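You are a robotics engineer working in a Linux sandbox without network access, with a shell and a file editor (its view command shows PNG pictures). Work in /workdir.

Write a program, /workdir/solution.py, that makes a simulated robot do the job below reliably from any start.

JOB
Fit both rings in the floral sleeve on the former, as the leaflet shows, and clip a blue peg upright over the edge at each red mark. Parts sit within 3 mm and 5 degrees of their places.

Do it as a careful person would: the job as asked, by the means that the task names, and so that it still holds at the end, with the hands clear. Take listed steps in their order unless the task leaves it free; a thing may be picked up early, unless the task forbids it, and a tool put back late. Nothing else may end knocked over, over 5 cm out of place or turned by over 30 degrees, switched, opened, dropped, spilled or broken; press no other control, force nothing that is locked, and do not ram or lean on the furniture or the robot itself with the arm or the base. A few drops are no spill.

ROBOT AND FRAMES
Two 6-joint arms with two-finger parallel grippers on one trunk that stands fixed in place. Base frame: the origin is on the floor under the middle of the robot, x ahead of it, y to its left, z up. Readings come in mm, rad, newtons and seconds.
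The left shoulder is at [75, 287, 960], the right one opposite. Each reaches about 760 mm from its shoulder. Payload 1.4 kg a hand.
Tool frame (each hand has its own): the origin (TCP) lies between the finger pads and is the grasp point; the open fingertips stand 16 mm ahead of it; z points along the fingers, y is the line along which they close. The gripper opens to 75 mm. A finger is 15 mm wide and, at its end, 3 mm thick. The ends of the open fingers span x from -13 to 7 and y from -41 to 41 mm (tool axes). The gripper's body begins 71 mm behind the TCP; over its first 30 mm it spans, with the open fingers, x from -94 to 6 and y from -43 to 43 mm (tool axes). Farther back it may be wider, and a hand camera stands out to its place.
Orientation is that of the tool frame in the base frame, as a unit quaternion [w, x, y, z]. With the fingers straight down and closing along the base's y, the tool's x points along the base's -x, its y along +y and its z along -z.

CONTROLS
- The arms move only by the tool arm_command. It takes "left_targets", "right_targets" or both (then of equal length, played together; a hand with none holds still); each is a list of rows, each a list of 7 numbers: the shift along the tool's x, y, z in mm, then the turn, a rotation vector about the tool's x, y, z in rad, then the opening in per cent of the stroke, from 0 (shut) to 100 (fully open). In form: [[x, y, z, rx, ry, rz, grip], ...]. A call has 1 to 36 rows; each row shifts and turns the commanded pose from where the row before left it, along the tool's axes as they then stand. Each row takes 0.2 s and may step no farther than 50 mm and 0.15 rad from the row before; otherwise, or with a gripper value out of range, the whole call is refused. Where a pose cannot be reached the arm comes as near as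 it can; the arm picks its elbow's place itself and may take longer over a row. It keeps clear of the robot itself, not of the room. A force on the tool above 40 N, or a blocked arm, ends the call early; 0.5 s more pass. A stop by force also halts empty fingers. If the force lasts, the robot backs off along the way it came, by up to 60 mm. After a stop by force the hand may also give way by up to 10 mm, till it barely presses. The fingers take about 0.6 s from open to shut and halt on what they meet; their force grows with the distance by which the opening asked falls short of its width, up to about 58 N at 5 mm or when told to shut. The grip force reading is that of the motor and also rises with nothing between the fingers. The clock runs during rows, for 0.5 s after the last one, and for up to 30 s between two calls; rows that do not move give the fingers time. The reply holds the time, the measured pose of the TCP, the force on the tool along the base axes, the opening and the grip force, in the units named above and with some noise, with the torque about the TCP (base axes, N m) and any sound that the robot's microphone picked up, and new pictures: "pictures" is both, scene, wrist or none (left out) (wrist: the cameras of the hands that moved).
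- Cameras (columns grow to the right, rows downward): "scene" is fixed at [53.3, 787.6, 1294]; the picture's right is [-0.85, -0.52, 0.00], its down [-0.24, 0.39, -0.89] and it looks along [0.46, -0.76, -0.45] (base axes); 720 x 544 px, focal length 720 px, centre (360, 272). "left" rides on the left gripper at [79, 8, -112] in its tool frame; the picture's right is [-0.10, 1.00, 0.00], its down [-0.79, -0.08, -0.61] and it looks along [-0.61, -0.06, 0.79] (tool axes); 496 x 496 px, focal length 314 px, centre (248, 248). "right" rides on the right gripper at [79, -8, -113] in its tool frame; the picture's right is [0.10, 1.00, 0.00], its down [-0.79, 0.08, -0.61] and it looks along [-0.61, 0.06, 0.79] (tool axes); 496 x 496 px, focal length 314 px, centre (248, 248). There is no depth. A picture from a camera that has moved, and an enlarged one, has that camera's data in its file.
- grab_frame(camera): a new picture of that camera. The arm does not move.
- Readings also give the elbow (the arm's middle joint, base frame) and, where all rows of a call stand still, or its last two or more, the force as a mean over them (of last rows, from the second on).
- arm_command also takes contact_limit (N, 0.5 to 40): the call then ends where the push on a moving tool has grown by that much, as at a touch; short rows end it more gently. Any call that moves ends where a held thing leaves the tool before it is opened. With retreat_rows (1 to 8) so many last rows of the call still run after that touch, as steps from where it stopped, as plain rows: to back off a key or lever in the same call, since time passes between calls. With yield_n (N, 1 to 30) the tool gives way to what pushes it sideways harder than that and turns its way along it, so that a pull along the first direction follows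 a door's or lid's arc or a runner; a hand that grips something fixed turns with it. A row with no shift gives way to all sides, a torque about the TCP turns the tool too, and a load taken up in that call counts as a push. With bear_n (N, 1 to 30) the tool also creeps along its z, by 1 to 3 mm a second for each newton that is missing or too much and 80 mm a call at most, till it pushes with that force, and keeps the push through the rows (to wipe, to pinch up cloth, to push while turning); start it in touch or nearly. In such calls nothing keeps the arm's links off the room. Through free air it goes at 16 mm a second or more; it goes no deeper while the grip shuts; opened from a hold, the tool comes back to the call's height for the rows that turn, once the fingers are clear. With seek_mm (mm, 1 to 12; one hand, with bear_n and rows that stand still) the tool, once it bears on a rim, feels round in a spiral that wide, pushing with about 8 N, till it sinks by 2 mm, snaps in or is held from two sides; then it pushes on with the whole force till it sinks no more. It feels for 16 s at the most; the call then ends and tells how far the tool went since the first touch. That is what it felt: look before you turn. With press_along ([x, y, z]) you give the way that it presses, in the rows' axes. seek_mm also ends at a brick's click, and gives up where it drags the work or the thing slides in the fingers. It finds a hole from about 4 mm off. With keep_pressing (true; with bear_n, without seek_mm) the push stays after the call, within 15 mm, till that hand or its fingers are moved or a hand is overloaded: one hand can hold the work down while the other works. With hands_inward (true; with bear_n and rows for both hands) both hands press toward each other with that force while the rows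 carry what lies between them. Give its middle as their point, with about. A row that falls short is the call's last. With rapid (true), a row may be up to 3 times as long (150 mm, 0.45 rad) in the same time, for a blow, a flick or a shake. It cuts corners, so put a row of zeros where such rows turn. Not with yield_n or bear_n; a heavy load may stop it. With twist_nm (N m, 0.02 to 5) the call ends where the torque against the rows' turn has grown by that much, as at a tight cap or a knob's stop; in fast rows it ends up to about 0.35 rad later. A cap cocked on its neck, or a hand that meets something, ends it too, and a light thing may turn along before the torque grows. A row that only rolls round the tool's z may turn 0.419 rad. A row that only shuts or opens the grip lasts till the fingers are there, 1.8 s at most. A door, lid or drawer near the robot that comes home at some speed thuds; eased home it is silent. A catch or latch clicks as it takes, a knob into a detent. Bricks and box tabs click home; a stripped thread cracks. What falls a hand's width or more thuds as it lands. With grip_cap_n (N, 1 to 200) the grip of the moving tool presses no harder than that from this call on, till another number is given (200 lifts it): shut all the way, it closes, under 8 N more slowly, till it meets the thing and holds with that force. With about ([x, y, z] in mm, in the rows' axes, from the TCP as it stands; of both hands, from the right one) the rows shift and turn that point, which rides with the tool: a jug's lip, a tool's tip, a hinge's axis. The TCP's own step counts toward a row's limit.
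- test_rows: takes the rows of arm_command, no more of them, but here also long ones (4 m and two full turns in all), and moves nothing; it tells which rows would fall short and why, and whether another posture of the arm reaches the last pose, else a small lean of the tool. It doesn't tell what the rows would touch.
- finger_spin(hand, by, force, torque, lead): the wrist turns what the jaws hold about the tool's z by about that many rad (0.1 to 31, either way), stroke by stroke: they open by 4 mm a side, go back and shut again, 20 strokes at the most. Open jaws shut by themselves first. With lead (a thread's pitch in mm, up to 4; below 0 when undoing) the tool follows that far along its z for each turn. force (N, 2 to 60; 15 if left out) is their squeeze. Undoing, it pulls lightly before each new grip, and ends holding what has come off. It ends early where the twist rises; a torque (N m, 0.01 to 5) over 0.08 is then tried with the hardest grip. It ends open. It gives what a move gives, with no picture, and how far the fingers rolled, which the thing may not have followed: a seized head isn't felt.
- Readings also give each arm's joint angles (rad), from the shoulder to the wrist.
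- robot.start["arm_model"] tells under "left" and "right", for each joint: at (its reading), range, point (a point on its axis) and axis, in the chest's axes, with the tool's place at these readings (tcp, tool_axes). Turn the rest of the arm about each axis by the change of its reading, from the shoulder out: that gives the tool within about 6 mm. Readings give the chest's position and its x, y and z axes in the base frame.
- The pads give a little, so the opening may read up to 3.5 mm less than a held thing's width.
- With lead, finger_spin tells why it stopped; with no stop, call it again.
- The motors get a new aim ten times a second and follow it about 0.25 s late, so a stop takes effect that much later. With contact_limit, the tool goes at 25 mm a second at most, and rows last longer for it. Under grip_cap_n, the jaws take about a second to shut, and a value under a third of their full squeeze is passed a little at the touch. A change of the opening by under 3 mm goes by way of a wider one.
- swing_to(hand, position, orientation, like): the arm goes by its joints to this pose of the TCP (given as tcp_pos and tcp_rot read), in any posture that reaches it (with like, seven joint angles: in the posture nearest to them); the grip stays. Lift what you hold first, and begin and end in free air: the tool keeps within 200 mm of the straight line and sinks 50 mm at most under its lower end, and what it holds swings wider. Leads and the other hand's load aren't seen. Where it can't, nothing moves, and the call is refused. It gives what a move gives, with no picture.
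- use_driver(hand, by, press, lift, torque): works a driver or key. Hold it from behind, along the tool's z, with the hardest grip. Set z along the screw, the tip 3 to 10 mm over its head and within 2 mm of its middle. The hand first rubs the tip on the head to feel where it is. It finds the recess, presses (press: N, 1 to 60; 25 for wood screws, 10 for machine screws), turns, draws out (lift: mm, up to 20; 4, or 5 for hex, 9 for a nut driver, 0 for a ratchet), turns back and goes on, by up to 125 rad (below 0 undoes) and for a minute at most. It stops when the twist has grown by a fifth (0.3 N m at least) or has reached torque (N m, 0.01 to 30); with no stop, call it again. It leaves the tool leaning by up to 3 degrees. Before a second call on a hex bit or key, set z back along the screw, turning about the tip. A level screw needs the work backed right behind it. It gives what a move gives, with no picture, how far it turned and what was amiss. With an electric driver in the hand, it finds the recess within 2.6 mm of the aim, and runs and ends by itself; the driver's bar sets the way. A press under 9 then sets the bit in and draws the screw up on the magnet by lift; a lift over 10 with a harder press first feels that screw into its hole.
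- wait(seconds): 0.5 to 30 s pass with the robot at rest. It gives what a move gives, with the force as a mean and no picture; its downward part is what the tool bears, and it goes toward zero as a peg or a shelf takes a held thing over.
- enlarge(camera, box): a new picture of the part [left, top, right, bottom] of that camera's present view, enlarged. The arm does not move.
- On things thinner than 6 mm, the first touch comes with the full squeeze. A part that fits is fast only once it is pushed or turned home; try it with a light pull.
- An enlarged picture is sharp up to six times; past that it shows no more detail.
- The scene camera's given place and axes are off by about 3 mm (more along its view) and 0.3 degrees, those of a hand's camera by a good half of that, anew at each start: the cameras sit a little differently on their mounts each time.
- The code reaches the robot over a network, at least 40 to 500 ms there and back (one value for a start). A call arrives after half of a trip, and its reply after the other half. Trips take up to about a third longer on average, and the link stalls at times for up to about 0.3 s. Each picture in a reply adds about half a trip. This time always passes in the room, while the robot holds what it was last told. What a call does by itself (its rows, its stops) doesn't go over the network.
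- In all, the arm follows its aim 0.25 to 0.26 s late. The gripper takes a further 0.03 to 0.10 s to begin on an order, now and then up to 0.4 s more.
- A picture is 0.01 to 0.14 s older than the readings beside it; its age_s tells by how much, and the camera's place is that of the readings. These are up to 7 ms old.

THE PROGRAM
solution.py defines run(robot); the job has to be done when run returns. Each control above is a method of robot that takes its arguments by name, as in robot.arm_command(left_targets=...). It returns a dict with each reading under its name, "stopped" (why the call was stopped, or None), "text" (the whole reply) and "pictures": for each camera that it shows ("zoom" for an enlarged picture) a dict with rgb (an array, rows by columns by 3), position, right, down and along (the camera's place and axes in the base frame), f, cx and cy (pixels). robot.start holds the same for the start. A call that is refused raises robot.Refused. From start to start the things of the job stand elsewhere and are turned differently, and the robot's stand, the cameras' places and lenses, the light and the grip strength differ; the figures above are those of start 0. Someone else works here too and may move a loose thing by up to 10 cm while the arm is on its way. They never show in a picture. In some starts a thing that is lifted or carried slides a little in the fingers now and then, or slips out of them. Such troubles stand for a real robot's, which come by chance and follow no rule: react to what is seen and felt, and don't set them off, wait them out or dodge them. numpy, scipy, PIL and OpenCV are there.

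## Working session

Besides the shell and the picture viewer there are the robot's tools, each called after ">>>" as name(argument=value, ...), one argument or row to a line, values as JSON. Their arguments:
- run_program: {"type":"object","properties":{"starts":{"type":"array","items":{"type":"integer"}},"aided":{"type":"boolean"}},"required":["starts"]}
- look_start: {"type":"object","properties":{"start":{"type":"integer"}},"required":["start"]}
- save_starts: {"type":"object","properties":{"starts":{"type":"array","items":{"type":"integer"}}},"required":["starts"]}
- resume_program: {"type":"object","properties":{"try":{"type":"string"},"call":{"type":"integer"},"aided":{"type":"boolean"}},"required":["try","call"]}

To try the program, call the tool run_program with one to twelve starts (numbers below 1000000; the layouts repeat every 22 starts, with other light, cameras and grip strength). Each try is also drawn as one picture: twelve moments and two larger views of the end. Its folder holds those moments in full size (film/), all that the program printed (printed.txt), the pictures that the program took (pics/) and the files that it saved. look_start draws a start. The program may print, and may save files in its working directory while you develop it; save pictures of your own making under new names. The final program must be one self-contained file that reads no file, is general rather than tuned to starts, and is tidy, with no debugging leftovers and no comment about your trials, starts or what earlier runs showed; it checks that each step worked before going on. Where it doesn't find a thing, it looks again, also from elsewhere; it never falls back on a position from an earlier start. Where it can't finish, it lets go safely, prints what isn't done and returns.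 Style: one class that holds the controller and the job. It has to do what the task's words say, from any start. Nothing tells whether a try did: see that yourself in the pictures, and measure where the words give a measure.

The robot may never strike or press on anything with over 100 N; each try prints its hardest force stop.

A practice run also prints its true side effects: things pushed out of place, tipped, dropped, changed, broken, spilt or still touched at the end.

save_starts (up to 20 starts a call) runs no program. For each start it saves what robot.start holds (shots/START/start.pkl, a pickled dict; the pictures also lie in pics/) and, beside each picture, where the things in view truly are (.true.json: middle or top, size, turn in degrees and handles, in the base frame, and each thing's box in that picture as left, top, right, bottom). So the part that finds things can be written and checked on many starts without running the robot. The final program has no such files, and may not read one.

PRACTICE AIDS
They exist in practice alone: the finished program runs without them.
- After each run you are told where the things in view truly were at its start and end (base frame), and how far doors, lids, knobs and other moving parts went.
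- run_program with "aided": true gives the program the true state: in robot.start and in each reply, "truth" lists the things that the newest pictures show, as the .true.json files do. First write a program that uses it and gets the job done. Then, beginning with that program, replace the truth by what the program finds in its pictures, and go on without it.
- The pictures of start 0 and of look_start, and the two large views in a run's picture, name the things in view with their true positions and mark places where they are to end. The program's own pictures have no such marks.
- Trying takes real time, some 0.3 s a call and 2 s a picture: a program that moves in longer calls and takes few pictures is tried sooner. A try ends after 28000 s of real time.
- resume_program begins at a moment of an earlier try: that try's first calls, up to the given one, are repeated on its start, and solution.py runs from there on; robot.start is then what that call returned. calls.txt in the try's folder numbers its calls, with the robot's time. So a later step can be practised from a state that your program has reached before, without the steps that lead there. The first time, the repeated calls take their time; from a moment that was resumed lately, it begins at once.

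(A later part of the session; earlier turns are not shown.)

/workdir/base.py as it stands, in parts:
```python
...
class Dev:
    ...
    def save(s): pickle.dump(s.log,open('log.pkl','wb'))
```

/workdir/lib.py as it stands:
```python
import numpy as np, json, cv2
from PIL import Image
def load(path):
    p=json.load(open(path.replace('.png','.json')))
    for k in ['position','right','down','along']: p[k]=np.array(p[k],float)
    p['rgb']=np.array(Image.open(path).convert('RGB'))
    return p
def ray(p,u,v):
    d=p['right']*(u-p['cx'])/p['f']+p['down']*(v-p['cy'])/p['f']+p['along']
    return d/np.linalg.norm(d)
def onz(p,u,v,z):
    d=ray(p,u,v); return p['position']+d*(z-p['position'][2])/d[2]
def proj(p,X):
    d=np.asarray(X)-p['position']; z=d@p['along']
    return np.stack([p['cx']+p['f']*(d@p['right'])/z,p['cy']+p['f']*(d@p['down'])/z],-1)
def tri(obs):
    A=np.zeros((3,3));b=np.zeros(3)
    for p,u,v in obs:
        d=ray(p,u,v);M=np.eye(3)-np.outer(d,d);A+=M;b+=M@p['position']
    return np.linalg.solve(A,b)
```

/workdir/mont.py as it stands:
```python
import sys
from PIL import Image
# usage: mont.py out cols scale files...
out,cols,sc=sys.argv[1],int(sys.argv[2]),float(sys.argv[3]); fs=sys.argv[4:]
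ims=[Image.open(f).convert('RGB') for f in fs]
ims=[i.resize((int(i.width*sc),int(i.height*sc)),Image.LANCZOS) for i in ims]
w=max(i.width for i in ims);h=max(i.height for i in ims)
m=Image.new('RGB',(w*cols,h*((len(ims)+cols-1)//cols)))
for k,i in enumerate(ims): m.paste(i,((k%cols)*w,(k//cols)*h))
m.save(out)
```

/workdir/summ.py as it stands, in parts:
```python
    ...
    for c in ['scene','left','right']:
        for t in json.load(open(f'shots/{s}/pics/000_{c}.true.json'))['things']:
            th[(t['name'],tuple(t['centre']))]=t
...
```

>>> run_program(
  starts=[18,13,14],
  aided=true,
)

```text
start 18: the program ran to its end; ended at 5 s after 8 calls; force stops 0; side effects: none; picture: runs/005_start18/film.png
truly, at the start (base frame, mm): plain ring middle [579.0, 285.0, 767.0], turned -90.0 degrees; floral sleeve middle [754.0, 175.0, 807.0], turned 81.0 degrees; spoked ring middle [679.0, -300.0, 773.0], turned -90.0 degrees; blue peg middle [512.0, -196.0, 806.0], turned 0.0 degrees; blue peg middle [512.0, -227.0, 806.0], turned 0.0 degrees; blue peg middle [512.0, -258.0, 806.0], turned 0.0 degrees; blue peg middle [512.0, -289.0, 806.0], turned 0.0 degrees; blue peg middle [512.0, -320.0, 806.0], turned 0.0 degrees; blue peg middle [512.0, -351.0, 806.0], turned 0.0 degrees; blue peg middle [512.0, -382.0, 806.0], turned 0.0 degrees; blue peg middle [512.0, -413.0, 806.0], turned 0.0 degrees; blue peg middle [512.0, -444.0, 806.0], turned 0.0 degrees; blue peg lever middle [504.0, -444.0, 803.0], turned to 9.7 degrees (shut 0.0, open 15.0); blue peg lever middle [504.0, -413.0, 803.0], turned to 9.7 degrees (shut 0.0, open 15.0); blue peg lever middle [504.0, -382.0, 803.0], turned to 9.7 degrees (shut 0.0, open 15.0); blue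 peg lever middle [504.0, -351.0, 803.0], turned to 9.7 degrees (shut 0.0, open 15.0)
truly, at the end (base frame, mm): plain ring middle [579.0, 285.0, 767.0], turned -90.0 degrees; floral sleeve middle [754.0, 175.0, 807.0], turned 81.0 degrees; spoked ring middle [679.0, -300.0, 773.0], turned -90.0 degrees; blue peg middle [512.0, -196.0, 806.0], turned 0.0 degrees; blue peg middle [512.0, -227.0, 806.0], turned 0.0 degrees; blue peg middle [512.0, -258.0, 806.0], turned 0.0 degrees; blue peg middle [512.0, -289.0, 806.0], turned 0.0 degrees; blue peg middle [512.0, -320.0, 806.0], turned 0.0 degrees; blue peg middle [512.0, -351.0, 806.0], turned 0.0 degrees; blue peg middle [512.0, -382.0, 806.0], turned 0.0 degrees; blue peg middle [512.0, -413.0, 806.0], turned 0.0 degrees; blue peg middle [512.0, -444.0, 806.0], turned 0.0 degrees; blue peg lever middle [504.0, -444.0, 803.0], turned to 9.7 degrees (shut 0.0, open 15.0); blue peg lever middle [504.0, -413.0, 803.0], turned to 9.7 degrees (shut 0.0, open 15.0); blue peg lever middle [504.0, -382.0, 803.0], turned to 9.7 degrees (shut 0.0, open 15.0); blue peg lever middle [504.0, -351.0, 803.0], turned to 9.7 degrees (shut 0.0, open 15.0)
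truly, parts that move: blue peg lever turns from 0 (shut) to 15 (open) degrees: 9.7 at the start, 9.7 to 9.7 on the way, 9.7 at the end; blue peg lever turns from 0 (shut) to 15 (open) degrees: 9.7 at the start, 9.7 to 9.7 on the way, 9.7 at the end; blue peg lever turns from 0 (shut) to 15 (open) degrees: 9.7 at the start, 9.7 to 9.7 on the way, 9.7 at the end; blue peg lever turns from 0 (shut) to 15 (open) degrees: 9.7 at the start, 9.7 to 9.7 on the way, 9.7 at the end

start 13: the program ran to its end; ended at 1 s after 8 calls; force stops 0; side effects: none; picture: runs/005_start13/film.png
truly, at the start (base frame, mm): plain ring middle [529.0, 285.0, 767.0], turned -90.0 degrees; floral sleeve middle [710.0, 136.0, 807.0], turned 165.0 degrees; spoked ring middle [629.0, -300.0, 773.0], turned -90.0 degrees; blue peg middle [462.0, -196.0, 806.0], turned 0.0 degrees; blue peg middle [462.0, -227.0, 806.0], turned 0.0 degrees; blue peg middle [462.0, -258.0, 806.0], turned 0.0 degrees; blue peg middle [462.0, -289.0, 806.0], turned 0.0 degrees; blue peg middle [462.0, -320.0, 806.0], turned 0.0 degrees; blue peg middle [462.0, -351.0, 806.0], turned 0.0 degrees; blue peg middle [462.0, -382.0, 806.0], turned 0.0 degrees; blue peg middle [462.0, -413.0, 806.0], turned 0.0 degrees; blue peg middle [462.0, -444.0, 806.0], turned 0.0 degrees; blue peg lever middle [454.0, -444.0, 803.0], turned to 9.7 degrees (shut 0.0, open 15.0); blue peg lever middle [454.0, -413.0, 803.0], turned to 9.7 degrees (shut 0.0, open 15.0); blue peg lever middle [454.0, -382.0, 803.0], turned to 9.7 degrees (shut 0.0, open 15.0); blue peg lever middle [454.0, -351.0, 803.0], turned to 9.7 degrees (shut 0.0, open 15.0)
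truly, at the end (base frame, mm): plain ring middle [529.0, 285.0, 767.0], turned -90.0 degrees; floral sleeve middle [710.0, 136.0, 807.0], turned 165.0 degrees; spoked ring middle [629.0, -300.0, 773.0], turned -90.0 degrees; blue peg middle [462.0, -196.0, 806.0], turned 0.0 degrees; blue peg middle [462.0, -227.0, 806.0], turned 0.0 degrees; blue peg middle [462.0, -258.0, 806.0], turned 0.0 degrees; blue peg middle [462.0, -289.0, 806.0], turned 0.0 degrees; blue peg middle [462.0, -320.0, 806.0], turned 0.0 degrees; blue peg middle [462.0, -351.0, 806.0], turned 0.0 degrees; blue peg middle [462.0, -382.0, 806.0], turned 0.0 degrees; blue peg middle [462.0, -413.0, 806.0], turned 0.0 degrees; blue peg middle [462.0, -444.0, 806.0], turned 0.0 degrees; blue peg lever middle [454.0, -444.0, 803.0], turned to 9.7 degrees (shut 0.0, open 15.0); blue peg lever middle [454.0, -413.0, 803.0], turned to 9.7 degrees (shut 0.0, open 15.0); blue peg lever middle [454.0, -382.0, 803.0], turned to 9.7 degrees (shut 0.0, open 15.0); blue peg lever middle [454.0, -351.0, 803.0], turned to 9.7 degrees (shut 0.0, open 15.0)
truly, parts that move: blue peg lever turns from 0 (shut) to 15 (open) degrees: 9.7 at the start, 9.7 to 9.7 on the way, 9.7 at the end; blue peg lever turns from 0 (shut) to 15 (open) degrees: 9.7 at the start, 9.7 to 9.7 on the way, 9.7 at the end; blue peg lever turns from 0 (shut) to 15 (open) degrees: 9.7 at the start, 9.7 to 9.7 on the way, 9.7 at the end; blue peg lever turns from 0 (shut) to 15 (open) degrees: 9.7 at the start, 9.7 to 9.7 on the way, 9.7 at the end

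start 14: the program ran to its end; ended at 1 s after 8 calls; force stops 0; side effects: none; picture: runs/005_start14/film.png
truly, at the start (base frame, mm): plain ring middle [579.0, 235.0, 767.0], turned -90.0 degrees; floral sleeve middle [684.0, 80.0, 807.0], turned -90.0 degrees; spoked ring middle [679.0, -350.0, 773.0], turned -90.0 degrees; blue peg middle [512.0, -246.0, 806.0], turned 0.0 degrees; blue peg middle [512.0, -277.0, 806.0], turned 0.0 degrees; blue peg middle [512.0, -308.0, 806.0], turned 0.0 degrees; blue peg middle [512.0, -339.0, 806.0], turned 0.0 degrees; blue peg middle [512.0, -370.0, 806.0], turned 0.0 degrees; blue peg middle [512.0, -401.0, 806.0], turned 0.0 degrees; blue peg middle [512.0, -432.0, 806.0], turned 0.0 degrees; blue peg middle [512.0, -463.0, 806.0], turned 0.0 degrees; blue peg middle [512.0, -494.0, 806.0], turned 0.0 degrees; blue peg lever middle [504.0, -494.0, 803.0], turned to 9.7 degrees (shut 0.0, open 15.0); blue peg lever middle [504.0, -463.0, 803.0], turned to 9.7 degrees (shut 0.0, open 15.0); blue peg lever middle [504.0, -432.0, 803.0], turned to 9.7 degrees (shut 0.0, open 15.0); blue peg lever middle [504.0, -401.0, 803.0], turned to 9.7 degrees (shut 0.0, open 15.0)
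truly, at the end (base frame, mm): plain ring middle [579.0, 235.0, 767.0], turned -90.0 degrees; floral sleeve middle [684.0, 80.0, 807.0], turned -90.0 degrees; spoked ring middle [679.0, -350.0, 773.0], turned -90.0 degrees; blue peg middle [512.0, -246.0, 806.0], turned 0.0 degrees; blue peg middle [512.0, -277.0, 806.0], turned 0.0 degrees; blue peg middle [512.0, -308.0, 806.0], turned 0.0 degrees; blue peg middle [512.0, -339.0, 806.0], turned 0.0 degrees; blue peg middle [512.0, -370.0, 806.0], turned 0.0 degrees; blue peg middle [512.0, -401.0, 806.0], turned 0.0 degrees; blue peg middle [512.0, -432.0, 806.0], turned 0.0 degrees; blue peg middle [512.0, -463.0, 806.0], turned 0.0 degrees; blue peg middle [512.0, -494.0, 806.0], turned 0.0 degrees; blue peg lever middle [504.0, -494.0, 803.0], turned to 9.7 degrees (shut 0.0, open 15.0); blue peg lever middle [504.0, -463.0, 803.0], turned to 9.7 degrees (shut 0.0, open 15.0); blue peg lever middle [504.0, -432.0, 803.0], turned to 9.7 degrees (shut 0.0, open 15.0); blue peg lever middle [504.0, -401.0, 803.0], turned to 9.7 degrees (shut 0.0, open 15.0)
truly, parts that move: blue peg lever turns from 0 (shut) to 15 (open) degrees: 9.7 at the start, 9.7 to 9.7 on the way, 9.7 at the end; blue peg lever turns from 0 (shut) to 15 (open) degrees: 9.7 at the start, 9.7 to 9.7 on the way, 9.7 at the end; blue peg lever turns from 0 (shut) to 15 (open) degrees: 9.7 at the start, 9.7 to 9.7 on the way, 9.7 at the end; blue peg lever turns from 0 (shut) to 15 (open) degrees: 9.7 at the start, 9.7 to 9.7 on the way, 9.7 at the end
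```

```bash
cd /workdir; python3 mont.py m0.png 2 1 runs/005_start13/pics/00[2345]_zoom.png runs/005_start14/pics/00[26]_zoom.png
```

```text
(no output)
```

View /workdir/m0.png

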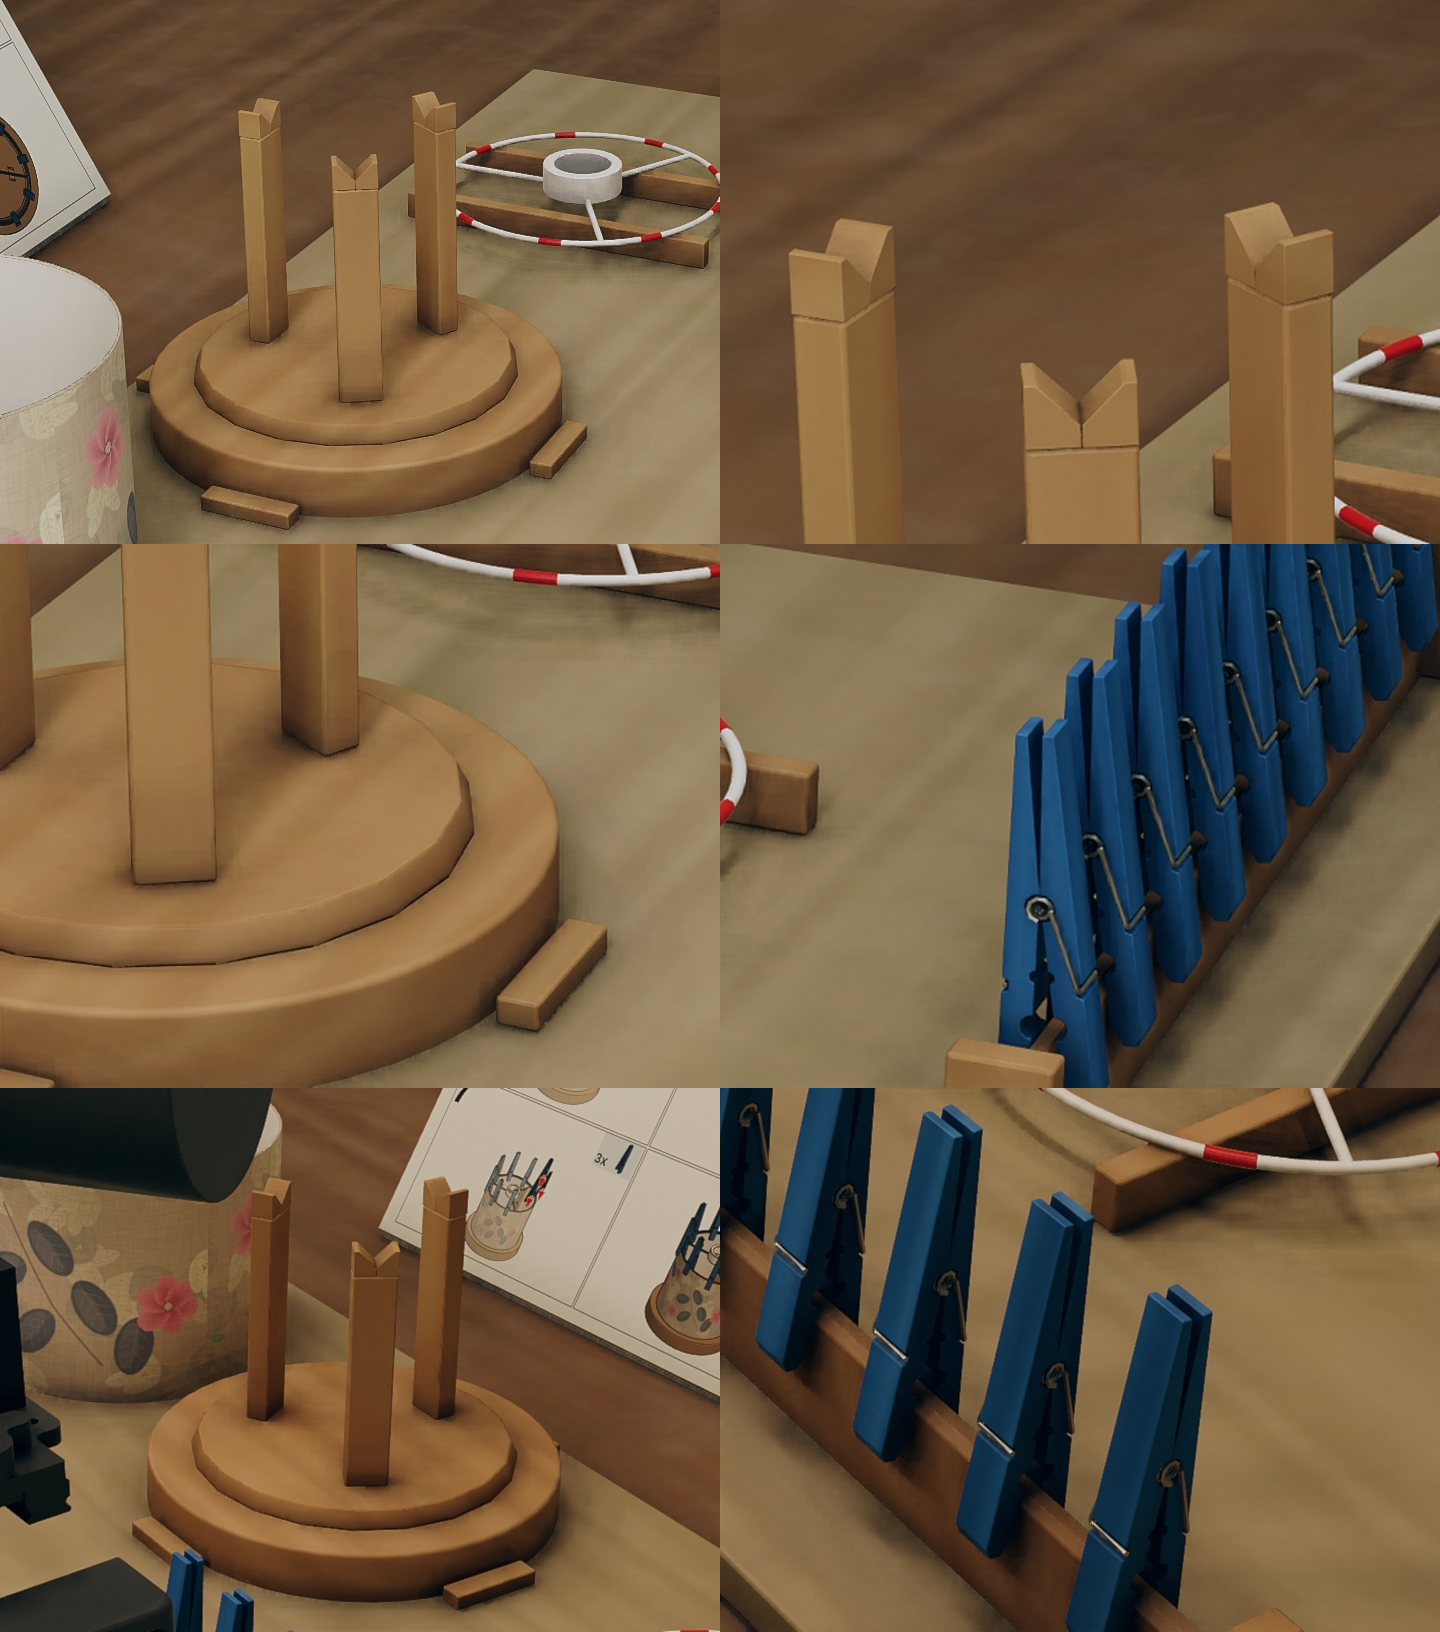

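```bash
cd /workdir; cat > vis.py <<'E'
from types import SimpleNamespace as Rec

import cv2
import numpy as np
from scipy.spatial import ConvexHull
from scipy.spatial.transform import Rotation

DEG = np.pi / 180
X, Y, Z = np.eye(3)


# ---------------------------------------------------------------- poses (4 x 4 matrices)

def unit(v):
    return v / np.maximum(np.linalg.norm(v, axis=-1, keepdims=True), 1e-9)


def turn(vector):
    """Rotation matrix of a rotation vector."""
    x, y, z = vector
    angle = np.sqrt(x * x + y * y + z * z)
    if angle < 1e-9:
        return np.eye(3)
    k = np.array([[0, -z, y], [z, 0, -x], [-y, x, 0]]) / angle
    return np.eye(3) + np.sin(angle) * k + (1 - np.cos(angle)) * k @ k


def rotvec(matrix):
    return Rotation.from_matrix(matrix).as_rotvec()


def pose(position=(0, 0, 0), axes=None, yaw=0.0):
    out = np.eye(4)
    out[:3, :3] = turn(Z * yaw) if axes is None else axes
    out[:3, 3] = position
    return out


def inv(p):
    return pose(-p[:3, :3].T @ p[:3, 3], p[:3, :3].T)


def apply(p, points):
    return np.asarray(points, float) @ p[:3, :3].T + p[:3, 3]


def nudge(p, step):
    """The pose shifted by step[:3] and turned by step[3:] about its origin, in the outer axes."""
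    return pose(p[:3, 3] + step[:3], turn(step[3:]) @ p[:3, :3])


def offset(a, b):
    """The step that nudges pose b onto pose a."""
    return np.r_[a[:3, 3] - b[:3, 3], rotvec(a[:3, :3] @ b[:3, :3].T)]


def spoke(angle):
    return np.stack([np.cos(angle), np.sin(angle), np.zeros_like(angle)], -1)


def yaw_of(p):
    return np.arctan2(p[1, 0], p[0, 0])


def wrap(angle, period=2 * np.pi):
    return (angle + period / 2) % period - period / 2


def spread(shift, turn_deg):
    """Standard deviations of a step: mm for the shift, degrees for the turn."""
    return np.r_[np.broadcast_to(shift, 3), np.broadcast_to(turn_deg, 3) * DEG]


# ---------------------------------------------------------------- solids and their edges

ANY, WHITE, BLUE, RED = range(4)


def hull(corners, tint=ANY, pitch=4.0, drawn=True, creases=True):
    """A convex solid, with points along its edges."""
    corners = np.asarray(corners, float)
    shape = ConvexHull(corners)
    normals = shape.equations[:, :3]
    rows = []
    for a, simplex in enumerate(shape.simplices if drawn else []):
        for k, b in enumerate(shape.neighbors[a]):
            if a < b and normals[a] @ normals[b] < 0.9999:
                p, q = corners[np.delete(simplex, k)]
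                length = np.linalg.norm(q - p)
                count = int(round(length / pitch)) if length > 4 else int(length > 2.4)
                rows += [np.r_[p + (q - p) * (i + 0.5) / count, (q - p) / length, normals[a], normals[b]]
                         for i in range(count)]
    return Rec(kind='hull', planes=np.unique(shape.equations.round(6), axis=0), tint=tint,
               edges=np.reshape(rows, (-1, 12)), creases=creases)


def block(centre, size, place=None, **options):
    corners = np.array([[x, y, z] for x in (-.5, .5) for y in (-.5, .5) for z in (-.5, .5)]) * size + centre
    return hull(corners if place is None else apply(place, corners), **options)


def drum(low, high, radius, top_radius=None, hollow=False, tint=ANY, pitch=4.0):
    """An upright cylinder, cone or thin tube."""
    return Rec(kind='drum', low=low, high=high, radius=radius, top_radius=top_radius or radius,
               hollow=hollow, tint=tint, pitch=pitch)


def wire(points, tangents, tint=WHITE):
    return Rec(kind='wire', points=points, tangents=tangents, tint=tint)


def paint(points, tangents, tint=RED):
    """Ends of painted bands on a wire; the tangents point out of the paint."""
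    return Rec(kind='paint', points=points, tangents=tangents, tint=tint)


def outline(solid, eye):
    """Rows of point, tangent and outward direction (zero on a crease) of the edges that face the eye."""
    if solid.kind == 'hull':
        e = solid.edges
        sight = unit(eye - e[:, :3])
        a, b = (sight * e[:, 6:9]).sum(1), (sight * e[:, 9:]).sum(1)
        rim = np.minimum(a, b) < 0.05
        out = np.cross(e[:, 3:6], sight)
        out *= (np.sign((out * (e[:, 6:9] + e[:, 9:])).sum(1)) * rim)[:, None]
        sharp = ((e[:, 6:9] * e[:, 9:]).sum(1) < 0.8) & solid.creases
        return np.c_[e[:, :6], out][(np.maximum(a, b) > 0.05) & (rim | sharp)]
    if solid.kind in ('wire', 'paint'):
        p, t = solid.points, solid.tangents
        sight = unit(eye - p)
        across = unit(np.cross(t, sight))
        if solid.kind == 'paint':
            return np.c_[p, across, t][np.abs((t * sight).sum(1)) < 0.85]
        return np.r_[np.c_[p + WIRE * across, t, across], np.c_[p - WIRE * across, t, -across]]
    angles = np.linspace(0, 2 * np.pi, int(2 * np.pi * solid.radius / solid.pitch), endpoint=False)
    out, along = spoke(angles), spoke(angles + np.pi / 2)
    rows = [np.c_[out * r + Z * z, along, 0 * out] for r, z in
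            ((solid.radius, solid.low), (solid.top_radius, solid.high))]
    if solid.radius == solid.top_radius and np.hypot(*eye[:2]) > solid.radius:
        heights = np.arange(solid.low + 2, solid.high - 1, solid.pitch)[:, None]
        for side in (-1, 1):
            d = spoke(np.arctan2(eye[1], eye[0]) + side * np.arccos(solid.radius / np.hypot(*eye[:2])))
            rows.append(np.c_[d * solid.radius + heights * Z, 0 * heights + Z, 0 * heights + d])
    return np.concatenate(rows)


def blocks(solid, eye, points):
    """Which of the points the solid hides from the eye."""
    ray = points - eye
    end = 1 - 0.8 / np.linalg.norm(ray, axis=1)
    if solid.kind == 'hull':
        height = solid.planes[:, :3] @ eye + solid.planes[:, 3] + 0.15
        rate = ray @ solid.planes[:, :3].T
        cut = -height / np.where(np.abs(rate) < 1e-9, 1e-9, rate)
        enter = np.where(rate <= -1e-9, cut, 0).max(1).clip(0)
        return enter < np.minimum(np.where(rate > -1e-9, cut, 1).min(1), end)
    if solid.kind != 'drum':
        return np.zeros(len(points), bool)
    radius = min(solid.radius, solid.top_radius) - 0.3
    a, b = (ray[:, :2] ** 2).sum(1) + 1e-9, ray[:, :2] @ eye[:2]
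    square = b * b - a * (eye[:2] @ eye[:2] - radius ** 2)
    cuts = (np.sqrt(square.clip(0))[:, None] * [-1, 1] - b[:, None]) / a[:, None]
    if solid.hollow:
        z = eye[2] + cuts * ray[:, 2:]
        hit = (z > solid.low + 0.3) & (z < solid.high - 0.3) & (cuts > 0) & (cuts < end[:, None] - 0.01)
        return (square > 0) & hit.any(1)
    ends = np.sort((np.array([solid.low + 0.2, solid.high - 0.2]) - eye[2]) / (ray[:, 2:] + 1e-9), axis=1)
    enter, leave = np.maximum(cuts[:, 0], ends[:, 0]).clip(0), np.minimum(cuts[:, 1], ends[:, 1])
    return (square > 0) & (enter < np.minimum(leave, end))


WIRE = 1.5


# ---------------------------------------------------------------- pictures

def make_view(picture):
    """A picture with its camera's pose and the channels in which edges are sought."""
    axes = Rotation.from_matrix(np.column_stack([picture[k] for k in ('right', 'down', 'along')])).as_matrix()
    rgb = np.asarray(picture['rgb'])
    r, g, b = np.log(cv2.GaussianBlur(rgb.astype(np.float32), (0, 0), 0.7) + 20).transpose(2, 0, 1)
    channels = np.dstack([(r + g + b) / 3, 3 * (r - g), 1.5 * (g - b)])
    return Rec(rgb=rgb, channels=channels, pose=pose(picture['position'], axes), f=float(picture['f']),
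               centre=np.array([picture['cx'], picture['cy']], float) - 0.5, size=np.array(rgb.shape[1::-1]))


# Each tint's signal, as a mix of the channels: it is higher inside the thing than beside it.
SIGNAL = np.array([[0, 0, 0], [0.8, -0.15, -0.4], [0, -0.25, -0.5], [0, 0.3, 0]])


def project(view, camera, points):
    local = apply(inv(camera), points)
    return view.centre + view.f * local[..., :2] / local[..., 2:].clip(1e-3)


def visible_edges(view, camera, things, screens):
    """The things' edge points in sight: place, pixel, normal in the picture, tint, owner, polarity."""
    eye = camera[:3, 3]
    rows = []
    for index, thing in enumerate(things):
        local_eye = apply(inv(thing.pose), eye)
        for solid in thing.solids:
            e = outline(solid, local_eye)
            axes = thing.pose[:3, :3].T
            rows.append(np.c_[apply(thing.pose, e[:, :3]), e[:, 3:6] @ axes, e[:, 6:] @ axes,
                              np.tile([solid.tint, index], (len(e), 1))])
    e = np.concatenate(rows)
    pixel = project(view, camera, e[:, :3])
    e = e[((pixel > 3) & (pixel < view.size - 4)).all(1) & ((e[:, :3] - eye) @ camera[:3, 2] > 25)]
    for thing in list(things) + list(screens):
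        back = inv(thing.pose)
        local_eye, local = apply(back, eye), apply(back, e[:, :3])
        hidden = np.zeros(len(e), bool)
        for solid in thing.solids:
            hidden |= blocks(solid, local_eye, local)
        e = e[~hidden]
    pixel = project(view, camera, e[:, :3])
    along = unit(project(view, camera, e[:, :3] + 0.1 * e[:, 3:6]) - pixel)
    normal = along[:, ::-1] * [1, -1]
    side = np.sign(((project(view, camera, e[:, :3] + 0.1 * e[:, 6:9]) - pixel) * normal).sum(1))
    normal *= np.where(side < 0, -1, 1)[:, None]
    return Rec(point=e[:, :3], pixel=pixel, normal=normal, tint=(e[:, 9] * (side != 0)).astype(int),
               owner=e[:, 10].astype(int), kind=e[:, 9].astype(int))


def pixel_rates(view, camera, edges, things):
    """How the pixels move with a step of the camera (first six columns) and of each thing."""
    local = apply(inv(camera), edges.point)
    by_point = np.zeros((len(local), 2, 3))
    by_point[:, 0, 0] = by_point[:, 1, 1] = 1
    by_point[:, :, 2] = -local[:, :2] / local[:, 2:]
    by_point = by_point @ camera[:3, :3].T * (view.f / local[:, 2])[:, None, None]

    def about(origin):
        return np.concatenate([by_point, np.cross((edges.point - origin)[:, None], by_point)], 2)

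    return np.concatenate([-about(camera[:3, 3])] + [about(thing.pose[:3, 3]) * (edges.owner == i)[:, None, None]
                                                     for i, thing in enumerate(things)], 2)


def edge_strength(slope, tint):
    """Strength of an edge from the channels' slope along the outward normal."""
    signed = -(slope * SIGNAL[tint]).sum(-1)
    return np.where(tint == ANY, np.sqrt((slope ** 2).sum(-1)), signed.clip(0))


def edge_candidates(view, edges, reach, count=4):
    """The strongest edges along each normal: their distances in pixels, and their weights."""
    steps = np.arange(-reach - 1, reach + 1.01, 0.5)
    along = edges.normal[:, ::-1] * [1, -1]
    profile = 0
    for side in (-1.2, 0, 1.2):
        grid = (edges.pixel + side * along)[:, None] + steps[:, None] * edges.normal[:, None]
        profile = profile + cv2.remap(view.channels, grid.astype(np.float32), None, cv2.INTER_LINEAR,
                                      borderMode=cv2.BORDER_REPLICATE) / 3
    strength = edge_strength(profile[:, 2:] - profile[:, :-2], edges.tint[:, None])
    before, here, after = strength[:, :-2], strength[:, 1:-1], strength[:, 2:]
    peaks = np.where((here > before) & (here >= after) & (here > 0.012), here, 0)
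    where = steps[2:-2] + 0.25 * (after - before) / np.maximum(2 * here - before - after, 1e-6)
    best = np.argsort(-peaks, axis=1)[:, :count]
    peaks = np.take_along_axis(peaks, best, 1)
    return np.take_along_axis(where, best, 1).clip(-reach, reach), peaks / (peaks + 0.06)


def response_maps(view, shrink):
    """For each tint and each of 16 normal directions, a coarse map of edge strength nearby."""
    fine = max(1, shrink // 2)
    channels = cv2.resize(view.channels, None, fx=1 / fine, fy=1 / fine, interpolation=cv2.INTER_AREA)
    du, dv = (cv2.Sobel(channels, cv2.CV_32F, *order) / 8 for order in ((1, 0), (0, 1)))
    size = tuple(int(n) for n in view.size // shrink)
    maps = np.zeros((4, 16, size[1], size[0]), np.float32)
    for tint in range(4):
        if tint == ANY:
            uu, uv, vv = (du * du).sum(2), (du * dv).sum(2), (dv * dv).sum(2)
            strength, angle = np.sqrt(uu + vv), np.arctan2(2 * uv, uu - vv) / 2
        else:
            u, v = -du @ SIGNAL[tint].astype(np.float32), -dv @ SIGNAL[tint].astype(np.float32)
            strength, angle = np.hypot(u, v), np.arctan2(v, u)
        strength = strength ** 2 / (strength ** 2 + (0.03 if tint == ANY else 0.06) ** 2)
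        for k in range(16):
            match = np.cos(angle - np.float32(k * np.pi / 8))
            match = match * match if tint == ANY else match * match * (match > 0)
            near = cv2.dilate(strength * match ** 4, np.ones((3, 3)))
            near = near - 0.7 * cv2.blur(near, (15, 15))
            maps[tint, k] = cv2.GaussianBlur(cv2.resize(near, size, interpolation=cv2.INTER_AREA), (0, 0), 0.7)
    return maps


def coarse_steps(view, edges, rates, keep=5):
    """Searches a grid of steps (in standard deviations) for those that lay the edges on the picture's."""
    chosen = np.linspace(0, len(rates) - 1, min(len(rates), 400)).astype(int)
    flat = rates[chosen].reshape(-1, rates.shape[2])
    _, sizes, ways = np.linalg.svd(flat / np.sqrt(len(chosen)), full_matrices=False)
    bins = np.round(np.arctan2(edges.normal[chosen, 1], edges.normal[chosen, 0]) / (np.pi / 8)).astype(int) % 16
    steps, span = np.zeros((1, len(ways.T))), 2.6 * sizes[:6]
    for shrink in (8, 4, 2):
        pitch = 0.9 * shrink
        if shrink > 2 and np.prod(2 * np.round(span / (pitch / 2)) + 1) * len(steps) < 6000:
            continue
        maps = response_maps(view, shrink)
        counts = np.round(span / pitch)
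        while np.prod(2 * counts + 1) * len(steps) > 40000:
            counts[np.flatnonzero(counts)[-1]] -= 1
        grid = np.stack(np.meshgrid(*[np.arange(-n, n + 1) for n in counts]), -1).reshape(-1, len(counts))
        steps = (steps[:, None] + grid * pitch / sizes[:6].clip(1e-6) @ ways[:6]).reshape(-1, steps.shape[1])
        scores = []
        for part in np.array_split(steps, len(steps) // 2000 + 1):
            at = (edges.pixel[chosen] + (part @ flat.T).reshape(len(part), -1, 2) + 0.5) / shrink
            u, v = at[..., 0].astype(int).clip(0, maps.shape[3] - 1), at[..., 1].astype(int).clip(0, maps.shape[2] - 1)
            scores.append(maps[edges.tint[chosen], bins, v, u].mean(1) - 0.003 * (part ** 2).sum(1))
        scores = np.concatenate(scores)
        best = []
        for _ in range(keep if shrink == 2 else 4 * keep):
            best.append(steps[scores.argmax()])
            scores[np.linalg.norm((steps - best[-1]) @ ways.T * sizes, axis=1) < 1.5 * pitch] = -9
        steps, span = np.array(best), np.minimum(2.6 * sizes[:6], 0.6 * pitch)
    return steps


def fit(view, camera, camera_spread, things, screens=(), search=False, reach=6.0):
    """Lays the things' edges on the picture by moving the camera and the things within their spreads.

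    The camera's spread is six standard deviations or a 6 x 6 covariance. Returns the new poses and, for
    each thing, how many of its edge points are in sight and which share of them lies on an edge.
    """
    camera_spread = np.asarray(camera_spread, float)
    scale = np.diag(np.concatenate([np.zeros(6)] + [np.broadcast_to(t.spread, 6) for t in things]))
    scale[:6, :6] = np.diag(camera_spread) if camera_spread.ndim == 1 else np.linalg.cholesky(camera_spread)
    scale = scale[:, np.abs(scale).sum(0) > 0]

    def placed(step):
        moves = (scale @ step).reshape(-1, 6)
        eye = nudge(camera, moves[0])
        moved = [Rec(solids=t.solids, pose=nudge(t.pose, m)) for t, m in zip(things, moves[1:])]
        hiding = [Rec(solids=s.solids, pose=eye @ s.pose) if getattr(s, 'rides', False) else s for s in screens]
        edges = visible_edges(view, eye, moved, hiding)
        return eye, moved, edges, pixel_rates(view, eye, edges, moved) @ scale

    def settle(step, reaches):
        for distance in reaches:
            eye, moved, edges, rates = placed(step)
            if len(rates) < 8:
                return Rec(camera=eye, poses=[t.pose for t in moved], score=0.0, seen=np.zeros(len(things)),
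                           share=np.zeros(len(things)), step=step, error=scale @ scale.T, edges=edges)
            rates = np.einsum('ni,nij->nj', edges.normal, rates)
            where, weight = edge_candidates(view, edges, distance)
            change = np.zeros_like(step)
            for width in np.geomspace(distance / 2, max(distance / 6, 0.55), 8):
                miss = where - (rates @ change)[:, None]
                belief = weight * np.exp(-0.5 * (miss / width) ** 2)
                belief /= belief.sum(1, keepdims=True) + 0.12
                trust = belief.sum(1) / (2 * width) ** 2
                system = rates.T @ (rates * trust[:, None]) + np.eye(len(step))
                change = np.linalg.solve(system, rates.T @ ((belief * where).sum(1) / (2 * width) ** 2) - step)
            step = step + change
        hit = (weight * (np.abs(where - (rates @ change)[:, None]) < 1.2)).max(1) > 0.2
        seen = np.bincount(edges.owner, minlength=len(things))
        moves = (scale @ step).reshape(-1, 6)
        return Rec(camera=nudge(camera, moves[0]), poses=[nudge(t.pose, m) for t, m in zip(things, moves[1:])],
                   score=belief.sum() / len(belief) - 0.002 * step @ step, seen=seen, step=step, edges=edges, hit=hit,
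                   share=np.bincount(edges.owner, hit, len(things)) / seen.clip(1),
                   error=scale @ np.linalg.inv(system) @ scale.T)

    start = np.zeros(scale.shape[1])
    _, _, first_edges, first_rates = placed(start)
    starts = [start]
    if search and len(first_rates) >= 8:
        starts += list(coarse_steps(view, first_edges, first_rates))
    best = max((settle(step, (reach, 3.0)) for step in starts), key=lambda r: r.score)
    return settle(best.step, (3.0, 2.0))
E
cat > dbg.py <<'E'
from vis import *
from lib import load
from PIL import Image
np.set_printoptions(precision=2,suppress=True,linewidth=200)
def draw(view,edges,hit=None,sc=1.5,flip=False):
    im=cv2.resize(view.rgb,None,fx=sc,fy=sc,interpolation=cv2.INTER_CUBIC).copy()
    for i,p in enumerate(edges.pixel):
        c=(0,255,0) if hit is None or hit[i] else (255,0,255)
        q=((p+0.5)*sc-0.5).round().astype(int)
        cv2.rectangle(im,(int(q[0]),int(q[1])),(int(q[0])+1,int(q[1])+1),c,-1)
    return im[::-1,::-1] if flip else im
def sheet(ims,cols,out):
    w=max(i.shape[1] for i in ims);h=max(i.shape[0] for i in ims)
    m=np.zeros((h*((len(ims)+cols-1)//cols),w*cols,3),np.uint8)
    for k,i in enumerate(ims): m[(k//cols)*h:(k//cols)*h+i.shape[0],(k%cols)*w:(k%cols)*w+i.shape[1]]=i
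    Image.fromarray(m).save(out)
E
python3 - <<'E'
from lib import *
np.set_printoptions(precision=1,suppress=True)
a=load('runs/002_start18/pics/001_zoom.png');O=np.array([684,-60,752.])-np.array([679,-300,767.5])+np.array([679.9,-301.1,767.5])
print('rails');
for u,v in [(138,160),(155,151),(402,528),(419,519),(314,59),(331,50),(581,422),(598,412)]: print(onz(a,u,v,766)-O)
b=load('runs/002_start18/pics/002_zoom.png')
print('stops')
for u,v in [(1136,514),(1218,466),(1229,484),(1147,532),(836,403),(853,393),(902,464),(884,474)]: print(onz(b,u-720,v,759)-O)
c=load('runs/002_start18/pics/003_zoom.png')
print('rack end')
for u,v in [(134,960),(163,945),(209,1015),(180,1032)]: print(onz(c,u,v-544,792)-O)
print('peg tops')
for u,v in [(256,815),(292,797),(297,803),(269,830),(305,812),(309,819)]: print(onz(c,u,v-544,842)-O)
E
```

```text
rails
[  74.6 -201.2   14. ]
[  74.4 -207.8   14. ]
[ -85.7 -201.2   14. ]
[ -86.  -207.6   14. ]
[  75.1 -271.9   14. ]
[  74.9 -278.6   14. ]
[ -85.8 -271.3   14. ]
[ -85.8 -278.    14. ]
stops
[-90.2  20.9   7. ]
[-90.5 -18.1   7. ]
[-99.6 -17.8   7. ]
[-99.3  21.1   7. ]
[ 19.  100.8   7. ]
[19.1 92.7  7. ]
[-19.3  90.8   7. ]
[-19.1  99.2   7. ]
rack end
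[-168.8 -101.    40. ]
[-169.3 -108.3   40. ]
[-188.5 -107.9   40. ]
[-188.4 -100.4   40. ]
peg tops
[-169.8 -130.9   90. ]
[-170.6 -139.6   90. ]
[-172.3 -139.8   90. ]
[-174.2 -131.4   90. ]
[-174.9 -140.1   90. ]
[-176.7 -139.9   90. ]
```

```bash
cd /workdir; cat > geo.py <<'E'
from dbg import *
from scipy.spatial import cKDTree
import glob,json,sys
G=dict(baseR=88,baseH=20,stepR0=69.5,stepR1=66,stepH=10,postR=42,postW=18,postT=12,top=135,vdepth=9,horn=1.,stopH=7,stopR=95,stopL=40,stopW=8,
 railY=35,railW=8,railL=160,railH=14,hubR=20,hubRi=14,hubH=14,ringR=71.5,mark=4.5,rackX=-178,rackT=7,rackH=32,endY=156,endW=20,endT=8,plainRailY=35,plainRailL=160,pegY=0,ringZ=15.5)
def circle(R,pitch=4):
    a=np.linspace(0,2*np.pi,int(2*np.pi*71.5/pitch),endpoint=False); return spoke(a)*R,spoke(a+np.pi/2)
def models(G):
    g=Rec(**G)
    board=[block([-55,0,-6],[320,860,12],pitch=10)]
    board+=[block([g.stopR,0,g.stopH/2],[g.stopW,g.stopL,g.stopH],pose(yaw=k*np.pi/2)) for k in range(4)]
    board+=[block([-5,-240+s*g.railY,g.railH/2],[g.railL,g.railW,g.railH]) for s in(-1,1)]
    board+=[block([-105,345+s*g.plainRailY,g.railH/2],[g.plainRailL,g.railW,g.railH]) for s in(-1,1)]
    board+=[block([g.rackX,-260+s*g.endY,20],[g.endW,g.endT,40]) for s in(-1,1)]
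    board+=[block([g.rackX,-260,g.rackH/2],[g.rackT,304,g.rackH])]
    former=[drum(0,g.baseH,g.baseR),drum(g.baseH,g.baseH+g.stepH,g.stepR0,g.stepR1)]
    for k in range(3):
        P=pose(yaw=k*120*DEG)
        for s in(-1,1):
            prof=[(0,g.top-12),(0,g.top-g.vdepth),(s*(g.postW/2-g.horn),g.top),(s*g.postW/2,g.top),(s*g.postW/2,g.top-12)]
            former.append(hull(apply(P,[[g.postR+t*g.postT/2,y,z] for y,z in prof for t in(-1,1)]),pitch=2.5))
        former.append(block([g.postR,0,(g.top-12+30)/2],[g.postT,g.postW,g.top-12-30],P))
    plain=[wire(*circle(g.ringR))]
    marks=(20+40*np.arange(9))*DEG
    sp=[wire(*circle(g.ringR)),drum(-1.5,g.hubH-1.5,g.hubR,hollow=True,pitch=2),drum(-1.5,g.hubH-1.5,g.hubRi,hollow=True,pitch=2)]
    for s in(-1,1): sp.append(paint(spoke(marks+s*g.mark*DEG)*g.ringR,s*spoke(marks+np.pi/2)))
    for k in range(3):
        d=spoke(np.array(k*120*DEG)); r=np.arange(22,69,4.)[:,None]; sp.append(wire(r*d,0*r+d))
    return [Rec(solids=board,pose=np.eye(4),spread=0),Rec(solids=former,pose=np.eye(4),spread=0),Rec(solids=plain,pose=pose([-105,345,g.ringZ]),spread=0),Rec(solids=sp,pose=pose([-5,-240,g.ringZ]),spread=0)]
def truth(s):
    th={}
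    for c in ['scene','left','right']:
        for t in json.load(open(f'shots/{s}/pics/000_{c}.true.json'))['things']: th.setdefault(t['name'],t)
    return th
def origin(s): return np.array(truth(s)['spoked ring']['centre'])*[1,1,0]+[5,240,752]
if __name__=='__main__':
    items=[]
    for run,s in [('005',18),('005',13),('005',14),('002',2)]:
        O=origin(s); sl=Rec(solids=[drum(0,110,75,hollow=True)],pose=pose(np.array(truth(s)['floral sleeve']['centre'])-O-[0,0,55]),spread=spread(0.5,0))
        vs=[make_view(load(f)) for f in [f'runs/{run}_start{s}/pics/000_scene.png']+sorted(glob.glob(f'runs/{run}_start{s}/pics/*zoom.png'))[:(8 if run=='005' else 3)]]
        cam=pose(-O)@vs[0].pose
        r=fit(vs[0],cam,spread(4,0.3),models(G)+[sl],search=True); print(s,offset(r.camera,cam)*[1,1,1,57,57,57],r.share)
        items.append([vs,r.camera,sl])
    keys=[k for k in G if k not in('pegY',)]
    for it in range(6):
        n=len(keys)+6*len(items);H=np.eye(n)*0.05;b=np.zeros(n);M0=models(G);Ms=[models({**G,k:G[k]+0.02}) for k in keys]
        ims=[]
        for ii,(vs,cam,sl) in enumerate(items):
            for v in vs:
                e=visible_edges(v,cam,M0+[sl],[])
                if len(e.pixel)<5: continue
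                mm=v.f/np.linalg.norm(e.point-cam[:3,3],axis=1)
                w,wt=edge_candidates(v,e,10 if it<4 else 5)
                sig=max(1.0,mm.mean()*[1.5,1,.7,.5,.3,.25][it])
                bel=wt*np.exp(-.5*(w/sig)**2);bel/=bel.sum(1,keepdims=True)+0.1
                J=np.zeros((len(w),n))
                J[:,len(keys)+6*ii:len(keys)+6*ii+6]=np.einsum('ni,nij->nj',e.normal,pixel_rates(v,cam,e,[]))*spread(1,0.1)
                for k,M in enumerate(Ms):
                    e2=visible_edges(v,cam,M+[sl],[]);d,i=cKDTree(np.c_[e2.point,e2.normal]).query(np.c_[e.point,e.normal])
                    J[:,k]=((e2.pixel[i]-e.pixel)*e.normal).sum(1)/0.02*(d<0.1)
                H+=J.T@(J*bel.sum(1)[:,None]);b+=J.T@(bel*w).sum(1)
                ims.append(draw(v,e,bel.sum(1)>0.5,1))
        x=np.linalg.solve(H,b)*1.3
        for k,kk in enumerate(keys): G[kk]+=x[k]
        for ii in range(len(items)): items[ii][1]=nudge(items[ii][1],x[len(keys)+6*ii:][:6]*spread(1,0.1))
    print({k:round(float(v),2) for k,v in G.items()})
    sheet([ims[i] for i in (1,11,12,14)],2,'m0.png')
E
time python3 geo.py
```

```text
18 [-1.93  0.01 -7.8  -0.04 -0.2  -0.02] [0.92 0.96 1.   0.89 0.93]
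13 [ 0.82 -4.86  0.65 -0.4   0.03 -0.01] [0.86 0.94 1.   0.92 0.97]
14 [-0.79  4.82  1.72  0.03 -0.33 -0.19] [0.68 0.88 0.2  0.85 0.71]
2 [ 3.85 -7.58  0.37  0.   -0.32 -0.08] [0.87 0.86 1.   0.89 0.96]
{'baseR': 87.88, 'baseH': 20.81, 'stepR0': 67.63, 'stepR1': 65.88, 'stepH': 8.84, 'postR': 42.0, 'postW': 17.57, 'postT': 9.56, 'top': 135.7, 'vdepth': 7.2, 'horn': 0.36, 'stopH': 6.15, 'stopR': 93.91, 'stopL': 39.52, 'stopW': 9.86, 'railY': 34.99, 'railW': 7.72, 'railL': 159.54, 'railH': 13.3, 'hubR': 20.11, 'hubRi': 14.24, 'hubH': 13.87, 'ringR': 71.59, 'mark': 4.22, 'rackX': -177.53, 'rackT': 5.87, 'rackH': 32.29, 'endY': 154.03, 'endW': 19.56, 'endT': 7.29, 'plainRailY': 35.0, 'plainRailL': 159.5, 'pegY': 0.0, 'ringZ': 15.66}
real	4m22.689s
user	4m37.013s
sys	0m0.963s
```

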